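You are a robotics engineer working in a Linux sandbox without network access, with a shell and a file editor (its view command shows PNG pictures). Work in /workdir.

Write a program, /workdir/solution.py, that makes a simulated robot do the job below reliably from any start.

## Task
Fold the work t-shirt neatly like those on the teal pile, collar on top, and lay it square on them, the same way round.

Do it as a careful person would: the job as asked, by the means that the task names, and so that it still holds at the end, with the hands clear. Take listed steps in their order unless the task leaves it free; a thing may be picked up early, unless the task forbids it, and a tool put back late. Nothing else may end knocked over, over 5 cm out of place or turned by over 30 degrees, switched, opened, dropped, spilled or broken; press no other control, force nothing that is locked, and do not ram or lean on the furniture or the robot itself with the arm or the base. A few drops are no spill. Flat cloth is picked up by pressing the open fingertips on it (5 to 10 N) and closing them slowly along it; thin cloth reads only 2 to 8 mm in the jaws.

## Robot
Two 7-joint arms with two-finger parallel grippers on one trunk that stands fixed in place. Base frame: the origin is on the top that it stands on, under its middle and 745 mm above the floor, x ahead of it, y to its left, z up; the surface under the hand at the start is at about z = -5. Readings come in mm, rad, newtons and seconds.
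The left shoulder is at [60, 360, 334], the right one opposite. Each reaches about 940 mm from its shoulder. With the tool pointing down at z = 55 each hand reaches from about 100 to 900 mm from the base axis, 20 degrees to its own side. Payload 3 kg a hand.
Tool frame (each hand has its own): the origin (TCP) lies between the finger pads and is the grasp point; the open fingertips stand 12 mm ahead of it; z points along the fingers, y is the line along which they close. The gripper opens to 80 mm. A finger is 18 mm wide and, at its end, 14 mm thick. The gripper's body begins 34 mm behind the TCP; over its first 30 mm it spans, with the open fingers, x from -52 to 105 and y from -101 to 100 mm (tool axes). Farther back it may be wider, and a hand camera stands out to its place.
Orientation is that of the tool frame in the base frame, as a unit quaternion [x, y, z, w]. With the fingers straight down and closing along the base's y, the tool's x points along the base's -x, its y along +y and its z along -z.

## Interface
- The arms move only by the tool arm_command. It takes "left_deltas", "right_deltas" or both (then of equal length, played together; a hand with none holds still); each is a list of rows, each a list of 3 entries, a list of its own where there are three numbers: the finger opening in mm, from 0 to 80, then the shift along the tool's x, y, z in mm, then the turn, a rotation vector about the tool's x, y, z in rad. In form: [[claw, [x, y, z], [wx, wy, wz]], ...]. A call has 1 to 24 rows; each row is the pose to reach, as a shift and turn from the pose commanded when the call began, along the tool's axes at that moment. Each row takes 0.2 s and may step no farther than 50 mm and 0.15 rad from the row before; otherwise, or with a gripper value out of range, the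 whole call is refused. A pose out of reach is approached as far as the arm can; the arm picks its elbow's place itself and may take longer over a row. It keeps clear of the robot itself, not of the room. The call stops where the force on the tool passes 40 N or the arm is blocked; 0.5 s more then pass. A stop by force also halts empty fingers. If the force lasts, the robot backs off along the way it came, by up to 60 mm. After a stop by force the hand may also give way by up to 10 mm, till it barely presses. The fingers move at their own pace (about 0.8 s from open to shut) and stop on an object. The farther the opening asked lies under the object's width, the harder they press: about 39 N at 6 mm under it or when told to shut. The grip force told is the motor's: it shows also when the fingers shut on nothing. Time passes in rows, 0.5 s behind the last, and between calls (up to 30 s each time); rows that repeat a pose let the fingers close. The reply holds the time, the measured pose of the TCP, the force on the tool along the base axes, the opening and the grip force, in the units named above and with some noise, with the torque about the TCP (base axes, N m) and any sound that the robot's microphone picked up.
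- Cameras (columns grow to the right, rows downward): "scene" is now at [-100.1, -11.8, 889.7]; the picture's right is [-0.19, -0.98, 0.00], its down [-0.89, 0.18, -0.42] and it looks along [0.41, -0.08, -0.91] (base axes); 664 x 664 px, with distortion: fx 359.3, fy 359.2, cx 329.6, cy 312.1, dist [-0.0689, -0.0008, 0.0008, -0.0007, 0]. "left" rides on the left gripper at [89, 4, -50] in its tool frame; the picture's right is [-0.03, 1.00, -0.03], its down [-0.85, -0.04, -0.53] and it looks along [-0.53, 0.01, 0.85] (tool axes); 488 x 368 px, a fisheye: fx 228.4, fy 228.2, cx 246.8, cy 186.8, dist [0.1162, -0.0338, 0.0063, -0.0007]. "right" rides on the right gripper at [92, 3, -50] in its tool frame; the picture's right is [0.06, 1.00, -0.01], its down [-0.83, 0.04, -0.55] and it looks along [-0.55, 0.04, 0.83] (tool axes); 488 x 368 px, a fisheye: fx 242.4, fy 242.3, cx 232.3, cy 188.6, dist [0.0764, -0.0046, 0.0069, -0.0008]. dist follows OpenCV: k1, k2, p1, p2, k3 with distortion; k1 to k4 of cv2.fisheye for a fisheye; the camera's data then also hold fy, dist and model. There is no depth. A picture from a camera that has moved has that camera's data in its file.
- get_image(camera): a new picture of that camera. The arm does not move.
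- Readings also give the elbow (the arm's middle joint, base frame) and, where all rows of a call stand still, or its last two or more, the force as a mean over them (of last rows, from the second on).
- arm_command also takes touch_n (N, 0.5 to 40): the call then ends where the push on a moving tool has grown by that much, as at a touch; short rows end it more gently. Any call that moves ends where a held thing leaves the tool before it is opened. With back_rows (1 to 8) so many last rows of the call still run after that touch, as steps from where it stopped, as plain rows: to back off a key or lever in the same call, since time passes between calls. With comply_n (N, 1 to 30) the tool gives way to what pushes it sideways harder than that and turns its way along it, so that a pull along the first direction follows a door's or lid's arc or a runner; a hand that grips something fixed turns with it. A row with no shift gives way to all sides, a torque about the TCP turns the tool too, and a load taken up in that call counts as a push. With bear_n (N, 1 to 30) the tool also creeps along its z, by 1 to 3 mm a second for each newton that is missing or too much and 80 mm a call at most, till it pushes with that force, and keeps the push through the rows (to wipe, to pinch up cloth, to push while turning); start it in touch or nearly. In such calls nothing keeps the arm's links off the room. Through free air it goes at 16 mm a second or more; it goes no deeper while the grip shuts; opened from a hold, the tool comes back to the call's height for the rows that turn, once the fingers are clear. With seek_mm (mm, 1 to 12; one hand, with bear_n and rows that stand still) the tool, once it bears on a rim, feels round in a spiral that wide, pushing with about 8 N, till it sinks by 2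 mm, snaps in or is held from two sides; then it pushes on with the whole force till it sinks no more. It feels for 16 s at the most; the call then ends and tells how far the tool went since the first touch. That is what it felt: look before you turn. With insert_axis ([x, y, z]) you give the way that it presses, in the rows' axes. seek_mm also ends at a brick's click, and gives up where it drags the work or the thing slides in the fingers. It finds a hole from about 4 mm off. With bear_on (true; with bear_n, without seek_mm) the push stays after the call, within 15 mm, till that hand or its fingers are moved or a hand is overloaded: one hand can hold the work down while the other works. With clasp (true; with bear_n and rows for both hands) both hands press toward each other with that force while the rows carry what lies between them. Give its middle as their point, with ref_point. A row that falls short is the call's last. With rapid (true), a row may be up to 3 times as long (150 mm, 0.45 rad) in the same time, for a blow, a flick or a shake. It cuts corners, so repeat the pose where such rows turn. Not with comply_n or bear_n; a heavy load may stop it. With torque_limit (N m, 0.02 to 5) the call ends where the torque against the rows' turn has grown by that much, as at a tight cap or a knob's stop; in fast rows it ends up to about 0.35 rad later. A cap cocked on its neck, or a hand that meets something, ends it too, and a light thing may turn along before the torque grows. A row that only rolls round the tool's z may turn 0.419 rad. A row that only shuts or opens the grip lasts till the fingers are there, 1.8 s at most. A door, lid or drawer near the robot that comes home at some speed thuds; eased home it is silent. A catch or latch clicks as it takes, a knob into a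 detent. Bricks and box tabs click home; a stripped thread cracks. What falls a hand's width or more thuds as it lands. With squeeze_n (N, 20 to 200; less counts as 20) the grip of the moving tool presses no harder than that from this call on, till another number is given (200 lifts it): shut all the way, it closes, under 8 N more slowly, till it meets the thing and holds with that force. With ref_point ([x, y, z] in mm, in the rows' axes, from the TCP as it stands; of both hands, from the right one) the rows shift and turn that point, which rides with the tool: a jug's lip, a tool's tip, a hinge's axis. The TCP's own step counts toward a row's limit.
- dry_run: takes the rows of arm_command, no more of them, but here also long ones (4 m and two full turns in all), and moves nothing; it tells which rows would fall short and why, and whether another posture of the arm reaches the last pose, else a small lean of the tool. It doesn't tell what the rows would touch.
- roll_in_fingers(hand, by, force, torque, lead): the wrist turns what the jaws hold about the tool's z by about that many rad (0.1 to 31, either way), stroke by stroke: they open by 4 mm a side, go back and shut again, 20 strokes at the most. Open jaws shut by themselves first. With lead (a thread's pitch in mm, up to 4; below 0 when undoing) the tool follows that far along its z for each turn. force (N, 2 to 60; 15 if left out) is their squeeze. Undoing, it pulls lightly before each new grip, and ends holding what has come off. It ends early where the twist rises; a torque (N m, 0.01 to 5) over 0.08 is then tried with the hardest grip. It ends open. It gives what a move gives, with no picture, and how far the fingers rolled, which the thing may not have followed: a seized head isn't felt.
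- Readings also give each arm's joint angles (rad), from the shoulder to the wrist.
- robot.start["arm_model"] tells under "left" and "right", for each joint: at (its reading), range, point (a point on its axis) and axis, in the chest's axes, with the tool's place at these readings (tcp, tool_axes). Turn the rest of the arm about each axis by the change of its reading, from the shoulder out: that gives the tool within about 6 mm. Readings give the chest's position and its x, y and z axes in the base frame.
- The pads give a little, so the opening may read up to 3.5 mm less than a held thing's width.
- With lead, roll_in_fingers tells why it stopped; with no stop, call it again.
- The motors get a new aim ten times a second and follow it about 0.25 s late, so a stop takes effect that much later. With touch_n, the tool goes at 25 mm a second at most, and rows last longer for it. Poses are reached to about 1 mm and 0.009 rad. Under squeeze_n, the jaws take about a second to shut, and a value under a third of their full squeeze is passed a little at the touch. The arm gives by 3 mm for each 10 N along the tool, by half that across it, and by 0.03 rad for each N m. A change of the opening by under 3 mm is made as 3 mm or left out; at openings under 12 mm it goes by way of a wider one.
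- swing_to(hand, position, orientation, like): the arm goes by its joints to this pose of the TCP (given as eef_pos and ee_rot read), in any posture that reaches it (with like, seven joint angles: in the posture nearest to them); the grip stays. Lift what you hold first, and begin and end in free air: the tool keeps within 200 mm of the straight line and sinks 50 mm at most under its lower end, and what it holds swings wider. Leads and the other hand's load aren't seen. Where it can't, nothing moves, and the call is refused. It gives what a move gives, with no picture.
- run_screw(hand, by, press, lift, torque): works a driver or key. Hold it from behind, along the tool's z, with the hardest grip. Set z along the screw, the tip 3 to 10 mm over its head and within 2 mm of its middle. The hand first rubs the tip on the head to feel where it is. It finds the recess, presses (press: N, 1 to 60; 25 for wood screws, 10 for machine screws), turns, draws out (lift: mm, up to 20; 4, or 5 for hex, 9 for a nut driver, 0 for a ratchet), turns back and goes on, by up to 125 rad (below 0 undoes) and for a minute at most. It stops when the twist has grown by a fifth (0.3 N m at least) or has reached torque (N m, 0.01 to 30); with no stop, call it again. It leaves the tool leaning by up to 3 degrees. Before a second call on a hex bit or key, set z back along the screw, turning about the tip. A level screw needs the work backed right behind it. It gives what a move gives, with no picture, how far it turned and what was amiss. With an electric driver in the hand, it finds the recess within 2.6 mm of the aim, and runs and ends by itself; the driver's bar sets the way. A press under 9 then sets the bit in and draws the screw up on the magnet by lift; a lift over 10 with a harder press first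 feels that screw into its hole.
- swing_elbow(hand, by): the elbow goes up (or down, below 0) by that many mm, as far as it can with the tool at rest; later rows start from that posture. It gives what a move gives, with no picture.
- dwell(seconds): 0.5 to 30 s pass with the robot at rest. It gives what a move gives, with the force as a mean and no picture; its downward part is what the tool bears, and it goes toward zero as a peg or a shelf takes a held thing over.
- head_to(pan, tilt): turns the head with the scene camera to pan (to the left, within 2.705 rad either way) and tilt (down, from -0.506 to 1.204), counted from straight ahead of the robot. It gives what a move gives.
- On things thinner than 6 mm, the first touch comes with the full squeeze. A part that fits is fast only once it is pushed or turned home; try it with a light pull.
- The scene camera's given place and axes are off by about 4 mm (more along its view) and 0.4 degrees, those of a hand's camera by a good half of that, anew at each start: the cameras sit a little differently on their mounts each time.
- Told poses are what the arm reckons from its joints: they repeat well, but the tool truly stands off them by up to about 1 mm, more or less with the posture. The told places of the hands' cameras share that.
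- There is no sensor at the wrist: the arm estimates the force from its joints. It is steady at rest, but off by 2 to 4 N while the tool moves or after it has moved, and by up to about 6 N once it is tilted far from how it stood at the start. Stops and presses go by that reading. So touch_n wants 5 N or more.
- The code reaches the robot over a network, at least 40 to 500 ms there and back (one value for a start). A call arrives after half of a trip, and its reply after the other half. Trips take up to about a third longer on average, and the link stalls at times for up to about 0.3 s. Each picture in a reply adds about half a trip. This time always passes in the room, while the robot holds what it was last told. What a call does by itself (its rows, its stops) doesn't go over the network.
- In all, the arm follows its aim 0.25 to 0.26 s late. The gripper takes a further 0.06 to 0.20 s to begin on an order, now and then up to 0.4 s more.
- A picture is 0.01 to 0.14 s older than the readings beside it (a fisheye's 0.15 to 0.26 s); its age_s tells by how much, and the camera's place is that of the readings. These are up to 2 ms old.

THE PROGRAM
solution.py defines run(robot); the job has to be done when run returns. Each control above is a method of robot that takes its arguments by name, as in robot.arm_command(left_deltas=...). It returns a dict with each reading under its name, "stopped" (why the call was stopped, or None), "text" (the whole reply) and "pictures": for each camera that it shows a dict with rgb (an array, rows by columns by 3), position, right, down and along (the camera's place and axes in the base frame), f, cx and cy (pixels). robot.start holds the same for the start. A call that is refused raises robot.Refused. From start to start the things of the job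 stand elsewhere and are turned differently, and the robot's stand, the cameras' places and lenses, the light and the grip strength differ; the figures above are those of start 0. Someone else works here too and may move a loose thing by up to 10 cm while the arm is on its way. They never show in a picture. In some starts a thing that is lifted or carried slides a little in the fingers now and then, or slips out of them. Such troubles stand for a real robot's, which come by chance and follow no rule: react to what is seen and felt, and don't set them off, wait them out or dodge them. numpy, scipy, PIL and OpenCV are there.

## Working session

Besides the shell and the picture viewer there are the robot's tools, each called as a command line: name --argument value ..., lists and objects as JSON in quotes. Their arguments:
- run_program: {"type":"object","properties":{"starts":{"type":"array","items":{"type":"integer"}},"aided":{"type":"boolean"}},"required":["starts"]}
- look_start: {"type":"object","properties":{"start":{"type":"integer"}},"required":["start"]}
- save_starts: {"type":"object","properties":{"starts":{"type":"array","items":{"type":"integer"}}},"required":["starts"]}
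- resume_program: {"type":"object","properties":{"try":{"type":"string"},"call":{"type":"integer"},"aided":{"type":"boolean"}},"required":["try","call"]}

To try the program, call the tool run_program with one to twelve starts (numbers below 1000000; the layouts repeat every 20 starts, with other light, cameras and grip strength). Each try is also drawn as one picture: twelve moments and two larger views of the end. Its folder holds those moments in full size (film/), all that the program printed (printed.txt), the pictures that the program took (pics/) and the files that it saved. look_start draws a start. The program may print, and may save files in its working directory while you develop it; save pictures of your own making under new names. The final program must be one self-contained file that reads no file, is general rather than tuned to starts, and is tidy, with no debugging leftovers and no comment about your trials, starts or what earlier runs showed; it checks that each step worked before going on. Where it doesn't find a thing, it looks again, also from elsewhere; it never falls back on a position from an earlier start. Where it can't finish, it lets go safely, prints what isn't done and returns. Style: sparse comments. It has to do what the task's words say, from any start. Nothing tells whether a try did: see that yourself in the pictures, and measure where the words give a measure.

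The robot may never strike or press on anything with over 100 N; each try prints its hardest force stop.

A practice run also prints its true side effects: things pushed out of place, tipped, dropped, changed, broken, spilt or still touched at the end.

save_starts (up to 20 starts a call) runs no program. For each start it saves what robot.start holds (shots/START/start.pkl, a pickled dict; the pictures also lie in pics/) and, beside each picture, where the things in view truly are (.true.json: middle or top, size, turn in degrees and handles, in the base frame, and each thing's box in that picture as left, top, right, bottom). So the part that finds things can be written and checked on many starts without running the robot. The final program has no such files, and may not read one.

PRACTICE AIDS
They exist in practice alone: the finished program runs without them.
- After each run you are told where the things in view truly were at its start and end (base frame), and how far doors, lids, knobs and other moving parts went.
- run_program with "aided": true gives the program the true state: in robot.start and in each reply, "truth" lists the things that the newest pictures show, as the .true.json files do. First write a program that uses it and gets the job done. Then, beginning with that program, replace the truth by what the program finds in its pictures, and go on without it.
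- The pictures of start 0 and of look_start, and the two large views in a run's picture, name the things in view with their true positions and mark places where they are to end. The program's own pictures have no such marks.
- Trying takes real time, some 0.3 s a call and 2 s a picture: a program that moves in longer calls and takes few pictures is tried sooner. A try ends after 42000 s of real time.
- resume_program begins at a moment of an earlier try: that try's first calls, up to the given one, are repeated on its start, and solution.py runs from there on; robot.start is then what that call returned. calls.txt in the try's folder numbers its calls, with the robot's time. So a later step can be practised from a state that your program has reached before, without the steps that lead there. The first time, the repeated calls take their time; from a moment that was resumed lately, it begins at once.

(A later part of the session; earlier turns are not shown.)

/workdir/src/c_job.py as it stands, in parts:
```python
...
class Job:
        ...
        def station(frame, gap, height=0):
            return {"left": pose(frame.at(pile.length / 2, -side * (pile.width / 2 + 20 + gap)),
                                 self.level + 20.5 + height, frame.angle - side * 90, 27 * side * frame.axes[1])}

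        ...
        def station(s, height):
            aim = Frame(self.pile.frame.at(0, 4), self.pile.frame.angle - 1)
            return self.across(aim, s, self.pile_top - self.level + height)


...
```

```bash
cd /workdir && ls && wc -l src/*.py && cat src/c_job.py
```

```text
dev
pics
runs
shots
solution.py
src
start0
  321 src/a_see.py
  199 src/b_move.py
  349 src/c_job.py
  869 total


# ---------------------------------------------------------------- the job

PARKED = {"left": pose((600, 300), 400, 0), "right": pose((600, -300), 400, 0)}


class Job:
    def __init__(self, robot):
        self.robot, self.arms = robot, Arms(robot)
        self.level = -5.0  # of the table, till the fingers have felt it
        self.home = None  # the pile's own place, once it is to be drawn closer

    def look(self, station, z, find):
        """Applies find to what the hands see from the station, or else from higher up and aside."""
        for offset in ([0, 0, 0], [0, 0, 60], [-30, 50, 60]):
            poses = {hand: p + [*offset, 0, 0, 0] for hand, p in station.items()}
            self.arms.move(poses, poses)
            try:
                return find(View([self.arms.picture(hand) for hand in poses], z))
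            except Failed as trouble:
                why = trouble
                print('AGAIN', why, end=' ')  #dbg
        raise why

    def over(self, place, aside=0):
        return {"left": eye_pose(place + [-50, aside], self.level + 520, 0, 18)}

    def survey(self):
        for pan in (None, 0.2, -0.1):
            if pan is not None:
                self.arms.move(PARKED)
                self.robot.head_to(pan=pan, tilt=1.1)
            view = View([self.arms.picture("scene")], self.level + 5)
            patches = view.patches()
            try:
                if len(patches) < 2:
                    raise Failed("the shirt and the pile are not both in view")
                self.spread, self.table = find_spread_shirt(patches[0]), find_table(view, patches[0])
                self.pile_at = patches[1].middle
                return
            except Failed as trouble:
                why = trouble
                print('AGAIN', why, end=' ')  #dbg
        raise why

    def measure_pile(self):
        arms, cameras = self.arms, []
        for aside in (-170, 0):
            arms.move(self.over(self.pile_at, aside), self.over(self.pile_at, aside))
            cameras.append(arms.picture("left"))
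        patch = View(cameras, self.level + 40).patch_at(self.pile_at)
        self.pile_top = top_height(cameras, within(patch.points, patch.middle, 110)[::3])

        def find(view):
            pile = find_folded(view.patch_at(patch.middle))
            if not (200 < pile.width < pile.length < 450 and abs(pile.frame.angle) < 45):
                raise Failed("no pile with its collar toward the robot can be made out")
            return pile

        self.pile = self.look(self.over(patch.middle), self.pile_top, find)
        print('PILE', self.pile_top, round(self.pile.length), round(self.pile.width), end=' ')  #dbg

    def approach_fold_line(self):
        """Brings the hands over the ends of the right fold line. Tells whether the shirt still lies there."""
        arms, spread = self.arms, self.spread
        yaw = spread.frame.angle - 8
        arms.swing("right", pose((600, -250), 280, yaw), 0.15)
        arms.move({"left": pose((430, 60), 320, yaw)})
        view, shoulder, hem, corner = self.look(
            {"left": eye_pose(spread.frame.at(20, -20), self.level + 310, yaw),
             "right": eye_pose(spread.hem_right + [-60, 0], self.level + 320, yaw, 6)},
            self.level + 4, lambda view: (view, *find_fold_line(view, spread, self.pile.width / 2 - 14)))
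        self.table = Frame(self.table.origin + corner - spread.hem_right, self.table.angle)
        self.spots = spots = {hand: pose(end.origin, self.level + 3, end.angle)
                              for hand, end in zip(HANDS, (shoulder, hem))}
        for lean in range(0, 40, 6):  # away from the right arm's base
            spots["left"][4:] = -lean * shoulder.axes[0]
            if arms.reaches(*(raised(spots, height) for height in (150, 120, 75, 40, 5))):
                break
        print('LEAN', lean, end=' ')  #dbg
        arms.hover(spots, 150, 90)
        return not View([arms.picture("left")], self.level + 4).differs_from(view)

    def pinch_fold_line(self):
        arms = self.arms
        for _ in range(3):
            if self.approach_fold_line():
                break
            print('MOVED', end=' ')  #dbg
            arms.move(raised(arms.pose, 100), {"left": pose((430, 60), 320, 0), "right": pose((600, -250), 280, 0)})
            self.survey()
        else:
            raise Failed("the shirt does not stay where it was seen")
        arms.pinch(self.spots, margin=14, thickness=3.15)
        self.level = np.mean([arms.reading[hand + "_eef_pos"][2] for hand in HANDS]) - FINGERTIP - 3.5

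    def hang_by_fold_line(self):
        """Lifts the shirt so that its right side falls behind it, turns it along the table and pulls it taut."""
        arms = self.arms
        left, right = (self.spots[hand][:2] for hand in HANDS)

        def line(middle, height, angle, length):
            return {hand: pose(middle + side * length / 2 * unit(angle), self.level + height, angle)
                    for hand, side in zip(HANDS, (-1, 1))}

        angle, length = self.table.angle - 90, norm(right - left)
        middle = self.table.at(-300, 370)
        arms.carry(line((left + right) / 2 + [40, 0], 150, heading(right - left) - 12, length + 25),
                   line(middle + [60, 0], 400, angle / 2, length + 70),
                   line(middle, 550, angle, length + 140), step=38)
        for self.span in np.arange(length + 165, length + 300, 12):
            taut = line(middle, 550, angle, self.span)
            arms.carry(taut, taut)
            if (arms.force("left") - arms.force("right"))[:2] @ unit(angle) / 2 > 4:
                return
        raise Failed("the shirt does not come taut between the hands")

    def within_reach(self):
        """Where the pile has to lie for the right hand to reach over it, clear of the left arm's base."""
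        pile = self.pile
        room = max(-pile.frame.of(LEFT_BASE_CORNERS)[:, 0].max() - 30, 0)
        for aside in range(0, 300, 5):
            turn = -np.degrees(min(aside / 1000, 2 * room / (pile.width + aside)))
            goal = pile.moved(pile.middle + aside * unit(pile.frame.angle - 90 + turn / 2), pile.frame.angle + turn)
            if norm(goal.frame.at(pile.length - 35, -65) - SHOULDER["right"][:2]) < 875:
                return goal
        raise Failed("the pile is too far from the right hand")

    def choose_bench(self):
        """The far right corner of the strip to be laid: in reach of both hands and clear of the pile."""
        table, goal = self.table, self.within_reach()
        free = table.of([goal.frame.at(s, -goal.width / 2) for s in (0, goal.length)])[:, 1].min()
        t = np.clip(free - self.span - 75, -50, 80)
        left, right = (table.of(SHOULDER[hand][:2]) for hand in HANDS)
        s = left[0] + 50 + np.sqrt(max(750 ** 2 - (left[1] - t - self.span / 2) ** 2, 0))
        return Frame(table.at(np.clip(np.clip(s, right[0] + 515, right[0] + 570), -130, -30), t), table.angle)

    def lay_strip(self):
        """Lays the left side down going away, and the front over it coming back."""
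        self.bench = bench = self.choose_bench()
        arms = self.arms

        def track(t, inward, width, droop):
            path = [(-240, 515, 0, 0), (-240, 510, 0, 0), (-235, 500, 0, 0), (-75, 375, 0, 0),
                    (0, width + 38 - droop, 0, 0), (0, width + 12 - droop, 0, 0), (-60, width - 38 - droop, 2.5, 0),
                    (82 - width, 90 - droop / 3, 5, 10), (22 - width, 26, 10, 18), (5 - width, 80, 0, 10)]
            return [pose(bench.at(s, t + inward * slack), self.level + height, bench.angle - 90, lean * bench.axes[0])
                    for s, height, slack, lean in path]

        # Narrower than the pile, most of all at the collar: the folds open a little when the strip hangs.
        tracks = track(self.span, -1, self.pile.width - 39, 0), track(0, 1, self.pile.width - 15, 15)
        *stations, clear = (dict(zip(HANDS, poses)) for poses in zip(*tracks))
        arms.carry(*stations, step=25)
        arms.set_grip(34)
        arms.move(clear)
        arms.grip = {hand: WIDE for hand in HANDS}

    def check_strip(self):
        bench, pile = self.bench, self.pile

        def find(view):
            patch = view.patch_at(bench.at(-pile.width / 2, self.span / 2))
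            strip = find_folded(patch, bench.angle - 90)
            neck = strip.frame.of(np.mean(find_neck(patch, strip.frame.origin, 130), 0))
            if abs(strip.width - pile.width) > 40 or strip.length < 0.9 * self.span or abs(neck[1]) > 35:
                raise Failed("the shirt's sides are not folded in evenly")
            s, t = strip.frame.of(patch.edge).T
            print('STRIP', [(round(t[abs(s - q) < 6].min()), round(t[abs(s - q) < 6].max())) for q in (70, 360, 620)], round(neck[1]), end=' ')  #dbg
            fold = pile.length + 12
            left, right = (np.median(crossing(t[side], s[side], fold, 25)) for side in (t > 0, t < 0))
            return patch, Frame(strip.frame.at(fold, (left + right) / 2), strip.frame.angle), left - right

        self.strip, self.fold, width = self.look(
            {"left": eye_pose(bench.at(-pile.width / 2, self.span - 70), self.level + 420, bench.angle - 90),
             "right": eye_pose(bench.at(-170, 110), self.level + 420, bench.angle)}, self.level + 8, find)
        self.span = width - 2 * 60  # far enough in to hold the folded-in sides as well

    def find_pile(self):
        """Looks for the pile where it is expected."""
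        pile = self.pile

        def find(view):
            seen = find_folded(view.without(self.strip).patch_at(pile.middle), pile.frame.angle)
            if abs(seen.length - pile.length) > 45 or abs(seen.width - pile.width) > 45:
                raise Failed("the pile cannot be made out")
            return pile.moved(seen.middle, seen.frame.angle)

        self.pile = self.look(self.over(pile.middle), self.pile_top, find)

    def push_pile(self, goal):
        """Pushes the lowest shirt by its side with both fingertips, which also steer it."""
        arms, pile = self.arms, self.pile
        side = np.sign(pile.frame.of(goal.middle)[1])

        def station(frame, gap, height=0):
            return {"left": pose(frame.at(pile.length / 2, -side * (pile.width / 2 + 20 + gap)),
                                 self.level + 20.5 + height, frame.angle - side * 90, 27 * side * frame.axes[1])}

        arms.grip["left"] = WIDE
        arms.move(station(pile.frame, 35, 170), station(pile.frame, 35, 80))
        if not arms.move(station(pile.frame, 35, 4), station(pile.frame, 20), step=15, touch_n=15):
            arms.move(station(pile.frame, 0), station(goal.frame, -2), step=15, touch_n=20)
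            self.pile = goal
        clear = {"left": arms.pose["left"] + np.r_[-side * 30 * goal.frame.axes[1], 8, 0, 0, 0]}
        arms.move(clear, raised(clear, 160))

    def slide_pile(self, goal):
        for pushes_left in range(3, -1, -1):
            print('OFF', (goal.frame.of(self.pile.middle) - goal.frame.of(goal.middle)).round(), end=' ')  #dbg
            if abs(goal.frame.of(self.pile.middle)[1]) < 22:
                return
            if pushes_left:
                self.push_pile(goal)
                self.find_pile()
        raise Failed("the pile does not slide as it is pushed")

    def draw_pile(self):
        self.find_pile()
        self.home = self.pile
        self.slide_pile(self.within_reach())

    def across(self, frame, s, height, wider=0, splay=0):
        """The hands side by side on a line across the frame, leaning apart so that their wrists keep clear."""
        return {hand: pose(frame.at(s, side * (self.span + wider) / 2), self.level + height, frame.angle - side * 90,
                           side * (splay * frame.axes[0] - self.apart[hand] * frame.axes[1]))
                for hand, side in zip(HANDS, (1, -1))}

    def hang_by_middle(self):
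        arms, fold = self.arms, self.fold
        self.apart = {"left": 11, "right": 18}
        lost_to_reach = 11 + with_level_jaws(self.across(fold, 0, 8))["left"][4:] @ fold.axes[1]
        self.apart["right"] += np.clip(0.7 * lost_to_reach, 0, 8)
        above = self.across(fold, 0, 220, wider=200)
        arms.swing("right", above["right"], 0.3)
        arms.swing("left", above["left"], 0.7)
        while self.apart["right"] < 25 and not arms.reaches(*(self.across(fold, 0, height, wider=-20)
                                                              for height in (80, 15))):
            self.apart["right"] += 3
        print('APART', round(self.apart['right']), end=' ')  #dbg
        arms.hover(self.across(fold, 0, 8), 75)
        arms.pinch(self.across(fold, 0, 8), margin=5, thickness=5.3)
        self.span += 8  # taut, so that the front hangs flat
        arms.carry(self.across(fold, 0, 60, splay=3), self.across(fold, 0, 400, splay=6), step=35)
        self.strip = None

    def open_pleats(self):
        """Shows the shirt to the head, and rolls each hand outward by as much as it hangs too narrow under it."""
        arms, ahead = self.arms, Frame((420, 20), 0)
        arms.carry(self.across(ahead, 0, 430), step=35)
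        self.robot.dwell(seconds=0.5)
        view = View([arms.picture("scene")], self.level + 80)
        s, t = ahead.of(view.GRID[view.cloth]).T
        ends = t[(np.abs(s + 25) < 50) & (np.abs(t) < 175)]
        if not len(ends):
            raise Failed("the shirt does not hang down from the hands")
        for hand, reach, most in (("left", ends.max(), 5), ("right", -ends.min(), 9)):
            self.apart[hand] -= np.clip((self.pile.width / 2 + 8 - reach) / 2.2, 0, most)
        print('HANG', ends.min(), ends.max(), end=' ')  #dbg
        arms.carry(self.across(ahead, 0, 430))
        arms.picture("scene")  #dbg

    def lay_on_pile(self):
        """Sets the hanging ends down at the pile's collar and draws the fold to its far edge."""
        arms, length = self.arms, self.pile.length

        def station(s, height):
            aim = Frame(self.pile.frame.at(0, 4), self.pile.frame.angle - 1)
            return self.across(aim, s, self.pile_top - self.level + height)


        arms.carry(station(60, length + 75), station(0, length + 50), step=35)
        seen = find_by_far_end(View([arms.picture("left")], self.pile_top), self.pile)
        if norm(seen.middle - self.pile.middle) > 22:
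            print('PILE MOVED', end=' ')  #dbg
            self.pile = seen
            arms.carry(station(0, length + 50))
        arms.carry(station(-14, length + 33), station(13, length - 7), station(length - 131, 145),
                   station(length - 38, 75), step=25)
        arms.set_grip(40)
        arms.move({"left": arms.pose["left"] + [0, 0, 80, 0, 0, 0],
                   "right": arms.pose["right"] + [-10, -30, 70, 0, 0, 0]})
        arms.move({"right": pose((500, -150), 280, 30)})

    def smooth_fold(self):
        """Strokes down what the fingers left standing at the fold."""
        arms, frame = self.arms, self.pile.frame
        self.pile_top += 15
        for t in (65, -65):
            above, *stroke = ({"left": pose(frame.at(self.pile.length + s, t), self.pile_top + height, frame.angle)}
                              for s, height in ((-110, 75), (-85, 39), (0, 25)))
            arms.move(raised(above, 40), above)
            arms.move(*stroke, step=15, touch_n=8)
            arms.move({"left": raised(arms.pose, 90)["left"]})

    def check_packet(self):
        pile = self.pile

        def find(view):
            patch = view.patch_at(pile.middle)
            neck = pile.frame.of(np.mean(find_neck(patch, pile.frame.origin, 130), 0))
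            s, t = pile.frame.of(patch.outline).T
            return max(-s.min(), s.max() - pile.length, np.abs(t).max() - pile.width / 2, abs(neck[1]))

        off = self.look(self.over(pile.middle), self.pile_top, find)
        print('BEYOND', round(off), end=' ')  #dbg
        if off > 30:
            raise Failed(f"it lies {off:.0f} mm off the pile's edges")

    def return_pile(self):
        if self.home is not None:
            self.slide_pile(self.home)

    def let_go(self):
        """Lowers whatever the hands hold, opens them and lifts them clear."""
        arms = self.arms
        holding = [hand for hand in HANDS if arms.holds(hand)]
        if holding:
            drop = min(arms.pose[hand][2] for hand in HANDS) - self.pile_top - 70
            with suppress(Failed):
                arms.move(raised(arms.pose, -max(drop, 0)), touch_n=10)
        arms.set_grip(OPEN)
        arms.move({hand: p + [0, 0, np.clip(self.level + 160 - p[2], 0, None), 0, 0, 0]
                   for hand, p in arms.pose.items()})
        arms.move(PARKED)


def run(robot):
    job = Job(robot)

    def attempt(what, *steps):
        try:
            for step in steps:
                step()
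        except (Failed, robot.Refused) as trouble:
            print(f"Not done: {what}: {trouble}")
            with suppress(Failed, robot.Refused):
                job.let_go()
            return False
        return True

    if attempt("folding the shirt and laying it on the pile", job.survey, job.measure_pile, job.pinch_fold_line,
               job.hang_by_fold_line, job.lay_strip, job.check_strip):
        attempt("folding the shirt in half and laying it square on the pile", job.draw_pile, job.hang_by_middle,
                job.open_pleats, job.lay_on_pile, job.smooth_fold, job.check_packet)
        attempt("sliding the pile back to its place", job.return_pile)


STEPS = ["survey", "measure_pile", "pinch_fold_line", "hang_by_fold_line", "lay_strip", "check_strip", "draw_pile", "hang_by_middle", "open_pleats", "lay_on_pile", "smooth_fold", "check_packet", "return_pile", "side_views"]  #dbg
```

```bash
cd /workdir && cat src/a_see.py src/b_move.py; cat dev/final.py
```

```text
"""Fold the work t-shirt like those on the pile and lay it on them.

Lengths are in mm and angles in degrees, in the base frame.
"""
from collections import namedtuple
from contextlib import suppress

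import cv2
import numpy as np
from scipy import ndimage, optimize
from scipy.spatial.transform import Rotation

HANDS = ("left", "right")


class Failed(Exception):
    """A step that did not work out."""


def unit(angle):
    return np.array([np.cos(np.radians(angle)), np.sin(np.radians(angle))])


def heading(v):
    return float(np.degrees(np.arctan2(v[1], v[0])))


def wrapped(angle):
    return (angle + 180) % 360 - 180


def norm(v):
    return float(np.linalg.norm(v))


class Frame:
    """Axes on the table: s runs from a shirt's collar to its hem, t to the left of that."""

    def __init__(self, origin, angle):
        self.origin, self.angle = np.array(origin, float), angle
        self.axes = np.array([unit(angle), unit(angle + 90)])

    def at(self, s, t):
        return self.origin + s * self.axes[0] + t * self.axes[1]

    def of(self, points):
        return (np.asarray(points) - self.origin) @ self.axes.T


def fit_line(x, y, tolerance=4.0):
    """Slope and offset of the line that most of the points lie on."""
    if len(x) < 8:
        raise Failed("too little of an edge is in view")
    i, j = np.random.default_rng(0).integers(len(x), size=(2, 300))
    apart = np.abs(x[i] - x[j]) > 0.2 * np.ptp(x)
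    i, j = i[apart], j[apart]
    slope = (y[i] - y[j]) / (x[i] - x[j])
    miss = np.abs(y - y[i, None] - slope[:, None] * (x - x[i, None]))
    near = miss[np.minimum(miss, tolerance).sum(1).argmin()] < tolerance
    return np.polyfit(x[near], y[near], 1)


# ---------------------------------------------------------------- seeing

def project(camera, points):
    d = points - np.array(camera["position"])
    x, y, z = (d @ np.array(camera[axis]) for axis in ("right", "down", "along"))
    k = camera.get("dist", np.zeros(5))
    r = np.hypot(x, y) + 1e-9
    off_axis = np.arctan2(r, z)
    if camera.get("model") == "fisheye":
        scale = off_axis * np.polyval([*k[3::-1], 1], off_axis ** 2) / r
        u, v = x * scale, y * scale
    else:
        a, b = x / np.maximum(z, 1), y / np.maximum(z, 1)
        r2 = a * a + b * b
        scale = np.polyval([k[4], k[1], k[0], 1], r2)
        u = a * scale + 2 * k[2] * a * b + k[3] * (r2 + 2 * a * a)
        v = b * scale + 2 * k[3] * a * b + k[2] * (r2 + 2 * b * b)
    u = camera["cx"] + camera["f"] * u
    v = camera["cy"] + camera.get("fy", camera["f"]) * v
    rows, columns = camera["rgb"].shape[:2]
    inside = (off_axis < 1.0) & (u > 1) & (u < columns - 2) & (v > 1) & (v < rows - 2)
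    return u.astype(np.float32), v.astype(np.float32), inside


class View:
    """Pictures laid out on a level plane, with the teal cloth marked."""

    CELL = 2.0
    GRID = np.stack(np.meshgrid(np.arange(1000, -100, -CELL), np.arange(950, -750, -CELL),
                                indexing="ij"), -1)

    def __init__(self, cameras, height):
        shape = self.GRID.shape[:2]
        points = np.dstack([self.GRID, np.full(shape, height)])
        self.rgb, cloth, steepest = np.zeros((*shape, 3), np.float32), np.zeros(shape, bool), np.zeros(shape)
        for camera in cameras:
            u, v, seen = project(camera, points)
            rays = points - camera["position"]
            if "tool" in camera:
                seen &= rays @ camera["tool"].apply([1, 0, 1.1]) > 0  # short of the fingers
            rgb = cv2.remap(np.float32(camera["rgb"]), u, v, cv2.INTER_LINEAR)
            steepness = seen * -rays[..., 2] / np.linalg.norm(rays, axis=-1)
            better = steepness > steepest
            self.rgb[better], cloth[better] = rgb[better], self.teal(rgb, seen)[better]
            steepest[better] = steepness[better]
        self.cloth = ndimage.binary_fill_holes(ndimage.binary_opening(cloth))
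        self.clear = ndimage.binary_erosion(steepest > 0, iterations=3)

    @staticmethod
    def teal(rgb, seen):
        red, green, blue = cv2.split(cv2.GaussianBlur(rgb, (0, 0), 0.7))
        teal = (np.minimum(green, 1.2 * blue) - red) / (green + red + 10)
        sample, level = teal[seen][::7], 0.18
        for _ in range(3):
            if 0 < (sample > level).sum() < sample.size:
                level = 0.55 * np.median(sample[sample <= level]) + 0.45 * np.median(sample[sample > level])
        return teal > max(level, 0.09)

    def patches(self):
        """The pieces of cloth in view, the largest first."""
        labels, _ = ndimage.label(self.cloth)
        areas = np.bincount(labels.ravel())[1:] * self.CELL ** 2
        return [Patch(self, labels == i + 1) for i in np.argsort(-areas) if areas[i] > 8000]

    def patch_at(self, point):
        for patch in self.patches():
            if np.linalg.norm(patch.points - point, axis=1).min() < 60:
                return patch
        raise Failed("no cloth is in view where it should be")

    def without(self, patch):
        if patch is not None:
            self.cloth &= ~ndimage.binary_dilation(patch.mask, iterations=4)
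        return self

    def differs_from(self, other):
        changed = (self.cloth != other.cloth) & self.clear & other.clear
        return ndimage.binary_erosion(changed, iterations=6).any()


class Patch:
    """A piece of cloth: its inner points, its outline and the part of that in plain view."""

    def __init__(self, view, mask):
        self.mask = mask
        self.points = view.GRID[mask]
        self.middle = self.points.mean(0)
        contours, _ = cv2.findContours(np.uint8(mask), cv2.RETR_EXTERNAL, cv2.CHAIN_APPROX_NONE)
        columns, rows = max(contours, key=len)[:, 0].T
        self.outline = view.GRID[rows, columns]
        self.plain = view.clear[rows, columns]
        self.edge = self.outline[self.plain]

    def corners(self, arm=9):
        """Index and bend of each outward corner of the outline."""
        before = self.outline - np.roll(self.outline, arm, 0)
        after = np.roll(self.outline, -arm, 0) - self.outline
        bend = np.degrees(np.angle((after @ [1, 1j]) * (before @ [1, -1j])))
        bend = ndimage.gaussian_filter1d(bend * np.sign(bend.sum()), 1, mode="wrap")
        peaks = (bend == ndimage.maximum_filter1d(bend, 2 * arm + 1, mode="wrap")) & (bend > 30) & self.plain
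        return [(i, bend[i]) for i in np.flatnonzero(peaks)]


def farthest(points, direction):
    if not len(points):
        raise Failed("a corner of the shirt is not in view")
    reach = points @ direction
    return points[reach > reach.max() - 1.0].mean(0)


def within(points, centre, radius):
    return points[np.linalg.norm(points - centre, axis=1) < radius]


def crossing(along, across, at, reach=4):
    """The along values of those points of an outline whose across value is near at."""
    near = np.abs(across - at) < reach
    if not near.any():
        raise Failed("an edge of the shirt is not in view")
    return along[near]


Spread = namedtuple("Spread", "frame hem_right hem_left")


def find_neck(patch, near, radius):
    """The two points of the collar: corners of the outline with a hollow between them."""
    best, best_score = None, 0
    corners = [(i, bend) for i, bend in patch.corners() if norm(patch.outline[i] - near) < radius]
    for i, bend_i in corners:
        for j, bend_j in corners:
            a, b = patch.outline[i], patch.outline[j]
            between = np.roll(patch.outline, -i, 0)[:(j - i) % len(patch.outline)]
            if not 115 < norm(a - b) < 195 or len(between) * View.CELL > 1.4 * norm(a - b):
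                continue
            inward = unit(heading(b - a) + 90)
            depth = np.median((between - a) @ inward) * np.sign((patch.middle - a) @ inward)
            if depth > 6 and min(bend_i, bend_j) > best_score:
                best, best_score = (a, b), min(bend_i, bend_j)
    if best is None:
        raise Failed("the shirt's collar cannot be made out")
    left = unit(heading(patch.middle - np.mean(best, 0)) + 90)
    return sorted(best, key=lambda point: point @ left)


def find_spread_shirt(patch):
    """The collar and the hem's corners of a shirt that lies open."""
    collar = np.mean(find_neck(patch, patch.middle, 1000), 0)
    angle = heading(patch.middle - collar)
    hem = [farthest(patch.outline, unit(angle + turn)) for turn in (-35, 35)]
    if not 380 < norm(hem[1] - hem[0]) < 560:
        raise Failed("the shirt's hem cannot be made out")
    return Spread(Frame(collar, heading(np.mean(hem, 0) - collar)), *hem)


def find_fold_line(view, spread, half):
    """Places on the shoulder and on the hem, half to the right of the shirt's middle, and the hem's corner."""
    body = view.patch_at(spread.frame.at(70, 0))
    right, left = find_neck(body, spread.frame.origin, 130)
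    neck = Frame((right + left) / 2, heading(left - right) - 90)
    shoulder = neck.at(crossing(*neck.of(body.edge).T, 9 - half).min() + 20, 9 - half)
    edge = view.patch_at(spread.hem_right).edge
    corner = farthest(within(edge, spread.hem_right, 100), unit(spread.frame.angle - 48))
    hem = Frame(corner, heading(spread.hem_left - spread.hem_right) - 90)
    inward = norm(spread.hem_left - spread.hem_right) / 2 - half
    end = hem.at(crossing(*hem.of(edge).T, inward).max() - 25, inward)
    return Frame(shoulder, neck.angle), Frame(end, hem.angle), corner


def find_table(view, patch):
    """The table's far right corner, as a frame whose s points out over the far edge."""
    distance = ndimage.distance_transform_edt(~patch.mask) * view.CELL
    colour = np.log(cv2.GaussianBlur(view.rgb, (0, 0), 1.5) + 10)
    difference = colour - np.median(colour[(distance > 15) & (distance < 40)], 0)
    shade = difference.mean(-1)
    tint = np.linalg.norm(difference - shade[..., None], axis=-1)
    labels, _ = ndimage.label(ndimage.binary_opening((np.hypot(tint, 0.2 * shade) < 0.075) | (distance < 8),
                                                     iterations=3))
    top = Patch(view, labels == np.bincount(labels[patch.mask]).argmax())
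    x, y = top.outline.T
    far = (x > patch.middle[0] + 100) & (np.abs(y - patch.middle[1]) < 400)
    angle = -np.degrees(np.arctan(fit_line(y[far], x[far])[0]))
    frame = Frame((0, 0), angle)
    s, t = frame.of(top.outline).T

    def commonest(values):
        if not len(values):
            raise Failed("the table's edges cannot be made out")
        return values[(np.abs(values - values[:, None]) < 4).sum(1).argmax()]

    edge = commonest(s[far])
    side = commonest(t[(s > edge - 450) & (t < frame.of(patch.middle)[1] - 250)])
    return Frame(frame.at(edge, side), angle)


class Folded(namedtuple("Folded", "frame length width")):
    @property
    def middle(self):
        return self.frame.at(self.length / 2, 0)

    def moved(self, middle, angle):
        return self._replace(frame=Frame(middle - self.length / 2 * unit(angle), angle))


def find_folded(patch, about_angle=None):
    """A shirt whose sides are folded in. Its frame starts level with the points of the collar."""
    centre, (one, other), angle = cv2.minAreaRect(np.float32(patch.outline))
    angle += 90 * (other > one)
    if about_angle is None:
        s = Frame(centre, angle).of(patch.points)[:, 0]
        angle += 180 * ((s < s.min() + 30).sum() > (s > s.max() - 30).sum())
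    else:
        angle += 180 * (abs(wrapped(angle - about_angle)) > 90)
    frame = Frame(centre, wrapped(angle))
    s, t = frame.of(patch.edge).T
    body = (s > s.min() + 70) & (s < s.max() - 25)
    right, left = (fit_line(s[body & side], t[body & side]) for side in (t < 0, t > 0))
    slope, middle = (right + left) / 2
    width = left[1] - right[1]
    frame = Frame(frame.at(0, middle), frame.angle + np.degrees(np.arctan(slope)))
    s, t = frame.of(patch.outline).T
    collar = (s[t < 0].min() + s[t > 0].min()) / 2
    end = np.median(s[(s > 0) & (np.abs(t) < 0.4 * width)])
    return Folded(Frame(frame.at(collar, 0), frame.angle), end - collar, width)


def find_by_far_end(view, pile):
    """Finds a pile of known size near its last place while its collar end is hidden."""
    edge = view.patch_at(pile.frame.at(0.7 * pile.length, 0)).edge
    s, t = pile.frame.of(edge).T
    edge = edge[(s > 0.55 * pile.length) & (np.abs(t) < 0.9 * pile.width)]
    if len(edge) < 80:
        raise Failed("the pile is not in view under the hanging shirt")

    def changed(by):
        return pile.moved(pile.middle + by[:2], pile.frame.angle + by[2])

    def misses(by):
        s, t = changed(by).frame.of(edge).T
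        return np.maximum(s - pile.length, np.abs(t) - pile.width / 2)

    return changed(optimize.least_squares(misses, np.zeros(3), loss="soft_l1").x)


def top_height(cameras, points):
    """The height at which two pictures agree best about the cloth over the points."""
    details = []
    for camera in cameras:
        grey = np.float32(camera["rgb"]).mean(-1)
        details.append(cv2.GaussianBlur(grey, (0, 0), 1.2) - cv2.GaussianBlur(grey, (0, 0), 8))

    def agreement(height):
        samples = []
        for camera, detail in zip(cameras, details):
            u, v, _ = project(camera, np.c_[points, np.full(len(points), height)])
            samples.append(ndimage.map_coordinates(detail, [v, u], order=1))
        return np.corrcoef(samples)[0, 1]

    return max(np.arange(0, 160.0), key=agreement)


# ---------------------------------------------------------------- moving

SHOULDER = {"left": np.array([60.0, 360.0, 334.0]), "right": np.array([60.0, -360.0, 334.0])}
LEFT_BASE_CORNERS = np.array([[160.0, 265.0], [160.0, 455.0]])
FINGERS_DOWN = Rotation.from_quat([0, 1, 0, 0])
OPEN, WIDE = 60.0, 76.0
FINGERTIP = 13.0


def pose(place, z, yaw, lean=(0, 0)):
    """A hand's pose: its camera looks toward yaw, and its fingers lean from straight down along lean."""
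    return np.array([*place, z, yaw, *lean], float)


def raised(poses, by):
    return {hand: p + [0, 0, by, 0, 0, 0] for hand, p in poses.items()}


def attitude(poses):
    yaw, lean_x, lean_y = np.radians(poses[..., 3:]).T
    return (Rotation.from_rotvec(np.stack([lean_y, -lean_x, 0 * yaw], -1))
            * Rotation.from_rotvec(np.stack([0 * yaw, 0 * yaw, yaw], -1)) * FINGERS_DOWN)


def eye_pose(place, z, yaw, tilt=16):
    """The pose that puts a hand's camera at that place, looking more steeply down by tilt."""
    p = pose(place, z, yaw, -tilt * unit(yaw))
    p[:3] -= attitude(p).apply([90, 0, -50])
    return p


def leaned_to_reach(hand, poses, level_jaws=False):
    """The poses with the least further lean that brings the wrist within the arm's span."""
    offset = poses[:, None, :3] - SHOULDER[hand]
    extra = np.array(sorted(np.arange(-42, 60, 0.5), key=abs))[:, None]
    way = poses[:, 3] if level_jaws else np.degrees(np.arctan2(offset[:, 0, 1], offset[:, 0, 0]))
    lean = poses[:, None, 4:] + extra * unit(way).T[:, None]
    size = np.linalg.norm(lean, axis=-1, keepdims=True) + 1e-9
    fingers = np.concatenate([np.sin(np.radians(size)) * lean / size, -np.cos(np.radians(size))], -1)
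    wrist = offset - 207 * fingers
    span = np.hypot((wrist * fingers).sum(-1), np.linalg.norm(np.cross(wrist, fingers), axis=-1) - 88)
    best = np.abs(span - np.clip(span, 220, 700)).argmin(1)
    return np.c_[poses[:, :4], lean[np.arange(len(poses)), best]]


def with_level_jaws(poses):
    return {hand: leaned_to_reach(hand, p[None], level_jaws=True)[0] for hand, p in poses.items()}


class Arms:
    """Moves the hands and keeps track of what they were last told."""

    def __init__(self, robot):
        self.robot, self.reading = robot, robot.start
        self.pose = {hand: self.measured(hand, 0) for hand in HANDS}
        self.grip = {hand: OPEN for hand in HANDS}

    def measured(self, hand, about_yaw):
        turn = Rotation.from_quat(self.reading[hand + "_ee_rot"])
        fingers = turn.apply([0, 0, 1])
        lean = np.degrees(np.arccos(np.clip(-fingers[2], -1, 1))) * unit(heading(fingers))
        yaw = -np.degrees((attitude(pose((0, 0), 0, 0, lean)).inv() * turn).as_rotvec()[2])
        x, y, z = self.reading[hand + "_eef_pos"]
        return pose((x, y), z, about_yaw + wrapped(yaw - about_yaw), lean)

    def force(self, hand):
        return np.array(self.reading[hand + "_force"])

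    def holds(self, hand):
        return self.grip[hand] == 0 and self.reading[hand + "_opening"] > 0.9

    def rows(self, tracks):
        rows = {}
        for hand, track in tracks.items():
            back = attitude(self.pose[hand]).inv()
            shifts = back.apply(track[:, :3] - self.pose[hand][:3]).tolist()
            turns = (back * attitude(track)).as_rotvec().tolist()
            rows[hand + "_deltas"] = [[self.grip[hand], *row] for row in zip(shifts, turns)]
        return rows

    def reaches(self, *stations):
        tracks = {hand: np.array([with_level_jaws(station)[hand] for station in stations]) for hand in stations[0]}
        return "would fall short" not in self.robot.dry_run(**self.rows(tracks))["text"]

    def play(self, tracks, **options):
        """Sends rows of poses. Tells whether a touch ended them."""
        for first in range(0, len(next(iter(tracks.values()))), 24):
            parts = {hand: track[first:first + 24] for hand, track in tracks.items()}
            self.reading = self.robot.arm_command(**self.rows(parts), **options)
            stopped = self.reading["stopped"]
            touched = bool(stopped) and "as much as was asked" in stopped
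            short = any(norm(part[-1, :3] - self.reading[hand + "_eef_pos"]) > 12 for hand, part in parts.items())
            for hand, part in parts.items():
                got = part[np.linalg.norm(part[:, :3] - self.reading[hand + "_eef_pos"], axis=1).argmin()]
                if touched:
                    self.pose[hand] = pose(got[:2], self.reading[hand + "_eef_pos"][2], got[3], got[4:])
                elif stopped or short:
                    self.pose[hand] = self.measured(hand, got[3])
                else:
                    self.pose[hand] = part[-1].copy()
            if touched:
                return True
            if stopped or short:
                print('AT', [self.pose[h].round().tolist() for h in parts])  #dbg
                raise Failed(stopped or "an arm cannot reach its place")
        return False

    def follow(self, keys, poses_at, step, **options):
        """Moves through the keys in even rows; poses_at gives the hands' poses for an array of keys."""
        legs = []
        for a, b in zip(keys, keys[1:]):
            fine = {hand: leaned_to_reach(hand, p) for hand, p in poses_at(np.linspace(a, b, 41)).items()}
            cost = np.full(41, 1e-6)
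            for hand in fine:
                fine[hand] = p = np.vstack([legs[-1][hand][-1] if legs else self.pose[hand], fine[hand]])
                turn = (attitude(p[:-1]).inv() * attitude(p[1:])).magnitude()
                cost = np.max([cost, np.linalg.norm(np.diff(p[:, :3], axis=0), axis=1) / step, turn / 0.125], 0)
            total = np.r_[0, np.cumsum(cost)]
            marks = np.linspace(0, total[-1], int(np.ceil(total[-1])) + 1)[1:]
            legs.append({hand: np.transpose([np.interp(marks, total, values) for values in p.T])
                         for hand, p in fine.items()})
        return self.play({hand: np.vstack([leg[hand] for leg in legs]) for hand in legs[0]}, **options)

    def move(self, *stations, step=45, **options):
        """Moves through stations, each of which holds a pose for the same hands."""
        hands = list(stations[0])
        keys = [np.concatenate([station[hand] for hand in hands]) for station in (self.pose, *stations)]
        return self.follow(keys, lambda k: dict(zip(hands, np.hsplit(k, len(hands)))), step, **options)

    def carry(self, *stations, step=30):
        """Like move, but the line between the hands turns instead of cutting the corner."""
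        def key(station):
            left, right = station["left"], station["right"]
            line = right[:2] - left[:2]
            return np.r_[(left[:2] + right[:2]) / 2, heading(line), norm(line), left[2:], right[2:]]

        def poses_at(k):
            half = (unit(k[:, 2]) * k[:, 3] / 2).T
            return {"left": np.c_[k[:, :2] - half, k[:, 4:8]], "right": np.c_[k[:, :2] + half, k[:, 8:]]}

        keys = np.array([key(station) for station in (self.pose, *stations)])
        keys[:, 2] = np.unwrap(keys[:, 2], period=360)
        self.follow(keys, poses_at, step)
        if not all(self.holds(hand) for hand in HANDS):
            raise Failed("the shirt slipped out of a hand")

    def swing(self, hand, goal, elbow_out):
        """Takes an empty hand to a pose, with its elbow turned away from the other arm by about so many rad."""
        goal = leaned_to_reach(hand, goal[None])[0]
        mirror = 1 if hand == "left" else -1
        way = heading(goal[:2] - SHOULDER[hand][:2])
        like = [-mirror * np.radians(way) - elbow_out, 0.3, elbow_out, 2.0, -elbow_out / 2, 1.0,
                mirror * np.radians(goal[3] - way)]
        self.reading = self.robot.swing_to(hand=hand, position=goal[:3].tolist(),
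                                           orientation=attitude(goal).as_quat().tolist(), like=list(map(float, like)))
        self.pose[hand] = self.measured(hand, goal[3]) if self.reading["stopped"] else goal
        if self.reading["stopped"]:
            raise Failed(self.reading["stopped"])

    def set_grip(self, opening, hands=HANDS, **options):
        self.grip.update({hand: float(opening) for hand in hands})
        self.play({hand: self.pose[hand][None] for hand in hands}, **options)

    def press(self, hands, depth):
        """Lowers the open fingertips onto the cloth. An arm is stiffer near its base, so goes more gently there."""
        deeper = {}
        for hand in hands:
            give = np.clip((norm(self.pose[hand][:2] - SHOULDER[hand][:2]) - 300) / 200, 0, 1)
            if not self.move({hand: raised(self.pose, -depth)[hand]}, step=1.5 + 2 * give, touch_n=6):
                raise Failed("the fingers feel nothing under the cloth")
            deeper[hand] = raised(self.pose, -0.5 - 2 * give)[hand]
        self.move(deeper)

    def hover(self, spots, *heights):
        self.move(*(raised(with_level_jaws(spots), height) for height in heights), step=30)

    def pinch(self, spots, margin, thickness):
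        """Pinches up cloth whose top is within margin of the spots. A catch thinner than asked is tried again."""
        spots, opening = with_level_jaws(spots), max(self.grip.values())
        self.hover(spots, FINGERTIP + margin + 12)
        hands = list(spots)
        for _ in range(3):
            self.move(raised({hand: spots[hand] for hand in hands}, FINGERTIP + margin))
            self.press(hands, 2 * margin + 12)
            self.set_grip(0, hands, squeeze_n=30)
            print('PINCH', *[f"{self.reading[h + '_opening']}@{self.reading[h + '_gripper_force']:.0f}" for h in spots], end=' ')  #dbg
            hands = [hand for hand in spots if self.reading[hand + "_opening"] < thickness]
            if not hands:
                return
            self.set_grip(opening, hands)
        raise Failed("the fingers do not catch all layers of the cloth")

    def picture(self, name):
        camera = dict(self.robot.get_image(camera=name)["pictures"][name])
        if name in HANDS:
            camera["tool"] = attitude(self.pose[name])
        return camera
import glob,sys
src=''.join(open(f).read() for f in sorted(glob.glob('src/*.py')))
if 'dbg' not in sys.argv: src=''.join(l for l in src.splitlines(True) if '#dbg' not in l)
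open('solution.py','w').write(src.rstrip()+'\n');compile(src,'s','exec')
```

```bash
cd /workdir && python - <<'E'
p='src/c_job.py';s=open(p).read()
s=s.replace("self.level + 20.5 + height","self.level + 16.5 + height")
s=s.replace("for pushes_left in range(3, -1, -1):","for pushes_left in range(5, -1, -1):")
s=s.replace("station(pile.frame, 35, 4), station(pile.frame, 20)","station(pile.frame, 35, 6), station(pile.frame, 20)")
s=s.replace("self.pile_top - self.level + height)\n\n\n","self.pile_top - self.level + height)\n\n")
open(p,'w').write(s)
E
python dev/final.py && grep -n "print\|dbg" solution.py; python -m pyflakes solution.py 2>&1 | head; cat dev/ev2.py
```

```text
841:            print(f"Not done: {what}: {trouble}")
python3.13: No module named pyflakes
"""ev2.py cols run : the stack in the last left picture; frame = the pile as seen bare just before, carried over by the check picture"""
import sys,glob,os;sys.path[:0]=['dev']
import vis
exec(''.join(open(f).read() for f in sorted(glob.glob('src/*.py'))))
ims=[];res=float(os.environ.get('RES',1.5))
def load(f):
    c=vis.load(f);a,d=(np.array(c[k]) for k in ('along','down'));x=-.54*a-.84*d;z=.84*a-.54*d;c['tool']=Rotation.from_matrix(np.c_[x,np.cross(z,x),z]);return c
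for r in sorted(glob.glob(f'runs/{sys.argv[2]}_*'),key=lambda r:int(r.split('start')[1])):
    cs=[load(f) for f in sorted(glob.glob(r+'/pics/*left.png'))[1:]]
    over=[c['position'][1]>250 and c['along'][2]<-.93 and abs(c['along'][1])<.12 for c in cs]
    if len(cs)<9 or not over[-1]: print(r,'incomplete');continue
    k=max(i for i,o in enumerate(over) if not o)
    at=lambda c:np.array(c['position'][:2])+[50,0]
    p=View(cs[:2],35).patch_at(at(cs[1]));top=top_height(cs[:2],within(p.points,p.middle,110)[::3])
    P=find_folded(View([cs[k-1]],top).patch_at(at(cs[k-1])),0);F=P.frame;m=P.length/2;z=top+20
    A=find_folded(View([cs[k+1]],z).patch_at(P.middle),0);c=cs[-1];p=View([c],z).patch_at(at(c));B=find_folded(p,0)
    F=Frame(B.frame.at(*A.frame.of(F.origin)),F.angle+B.frame.angle-A.frame.angle)
    S,T=np.meshgrid(np.arange(400,-50,-res),np.arange(180,-180,-res),indexing='ij');W=F.origin+S[...,None]*F.axes[0]+T[...,None]*F.axes[1]
    u,v,_=project(c,np.dstack([W,0*S+z]));im=cv2.remap(np.ascontiguousarray(c['rgb'][...,::-1]),u,v,cv2.INTER_CUBIC)
    px=lambda s,t:(int((180-t)/res),int((400-s)/res))
    cv2.rectangle(im,px(m+186,143),px(m-186,-143),(0,0,255),1);cv2.putText(im,r[9:],(3,12),0,.45,(0,0,0));ims.append(im)
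    s,t=F.of(p.outline).T
    try: nk=round(F.of(find_neck(p,F.origin,130))[:,1].mean())
    except Failed: nk=None
    bs,bt=B.frame.of(p.outline).T
    print(r[9:],'pile',round(P.length),round(P.width),'at',F.at(m,0).round(),'size',round(B.length),round(B.width),'beyond box',[round(x) for x in (m-186-s.min(),s.max()-m-186,t.max()-143,-143-t.min())],'stick',round(max(abs(bt).max()-B.width/2,bs.max()-B.length)),'neck',nk,'turn',round(B.frame.angle-F.angle,1))
cols=int(sys.argv[1])
while len(ims)%cols: ims.append(ims[0]*0)
cv2.imwrite('pics/t.png',np.vstack([np.hstack(ims[i:i+cols]) for i in range(0,len(ims),cols)]))
```

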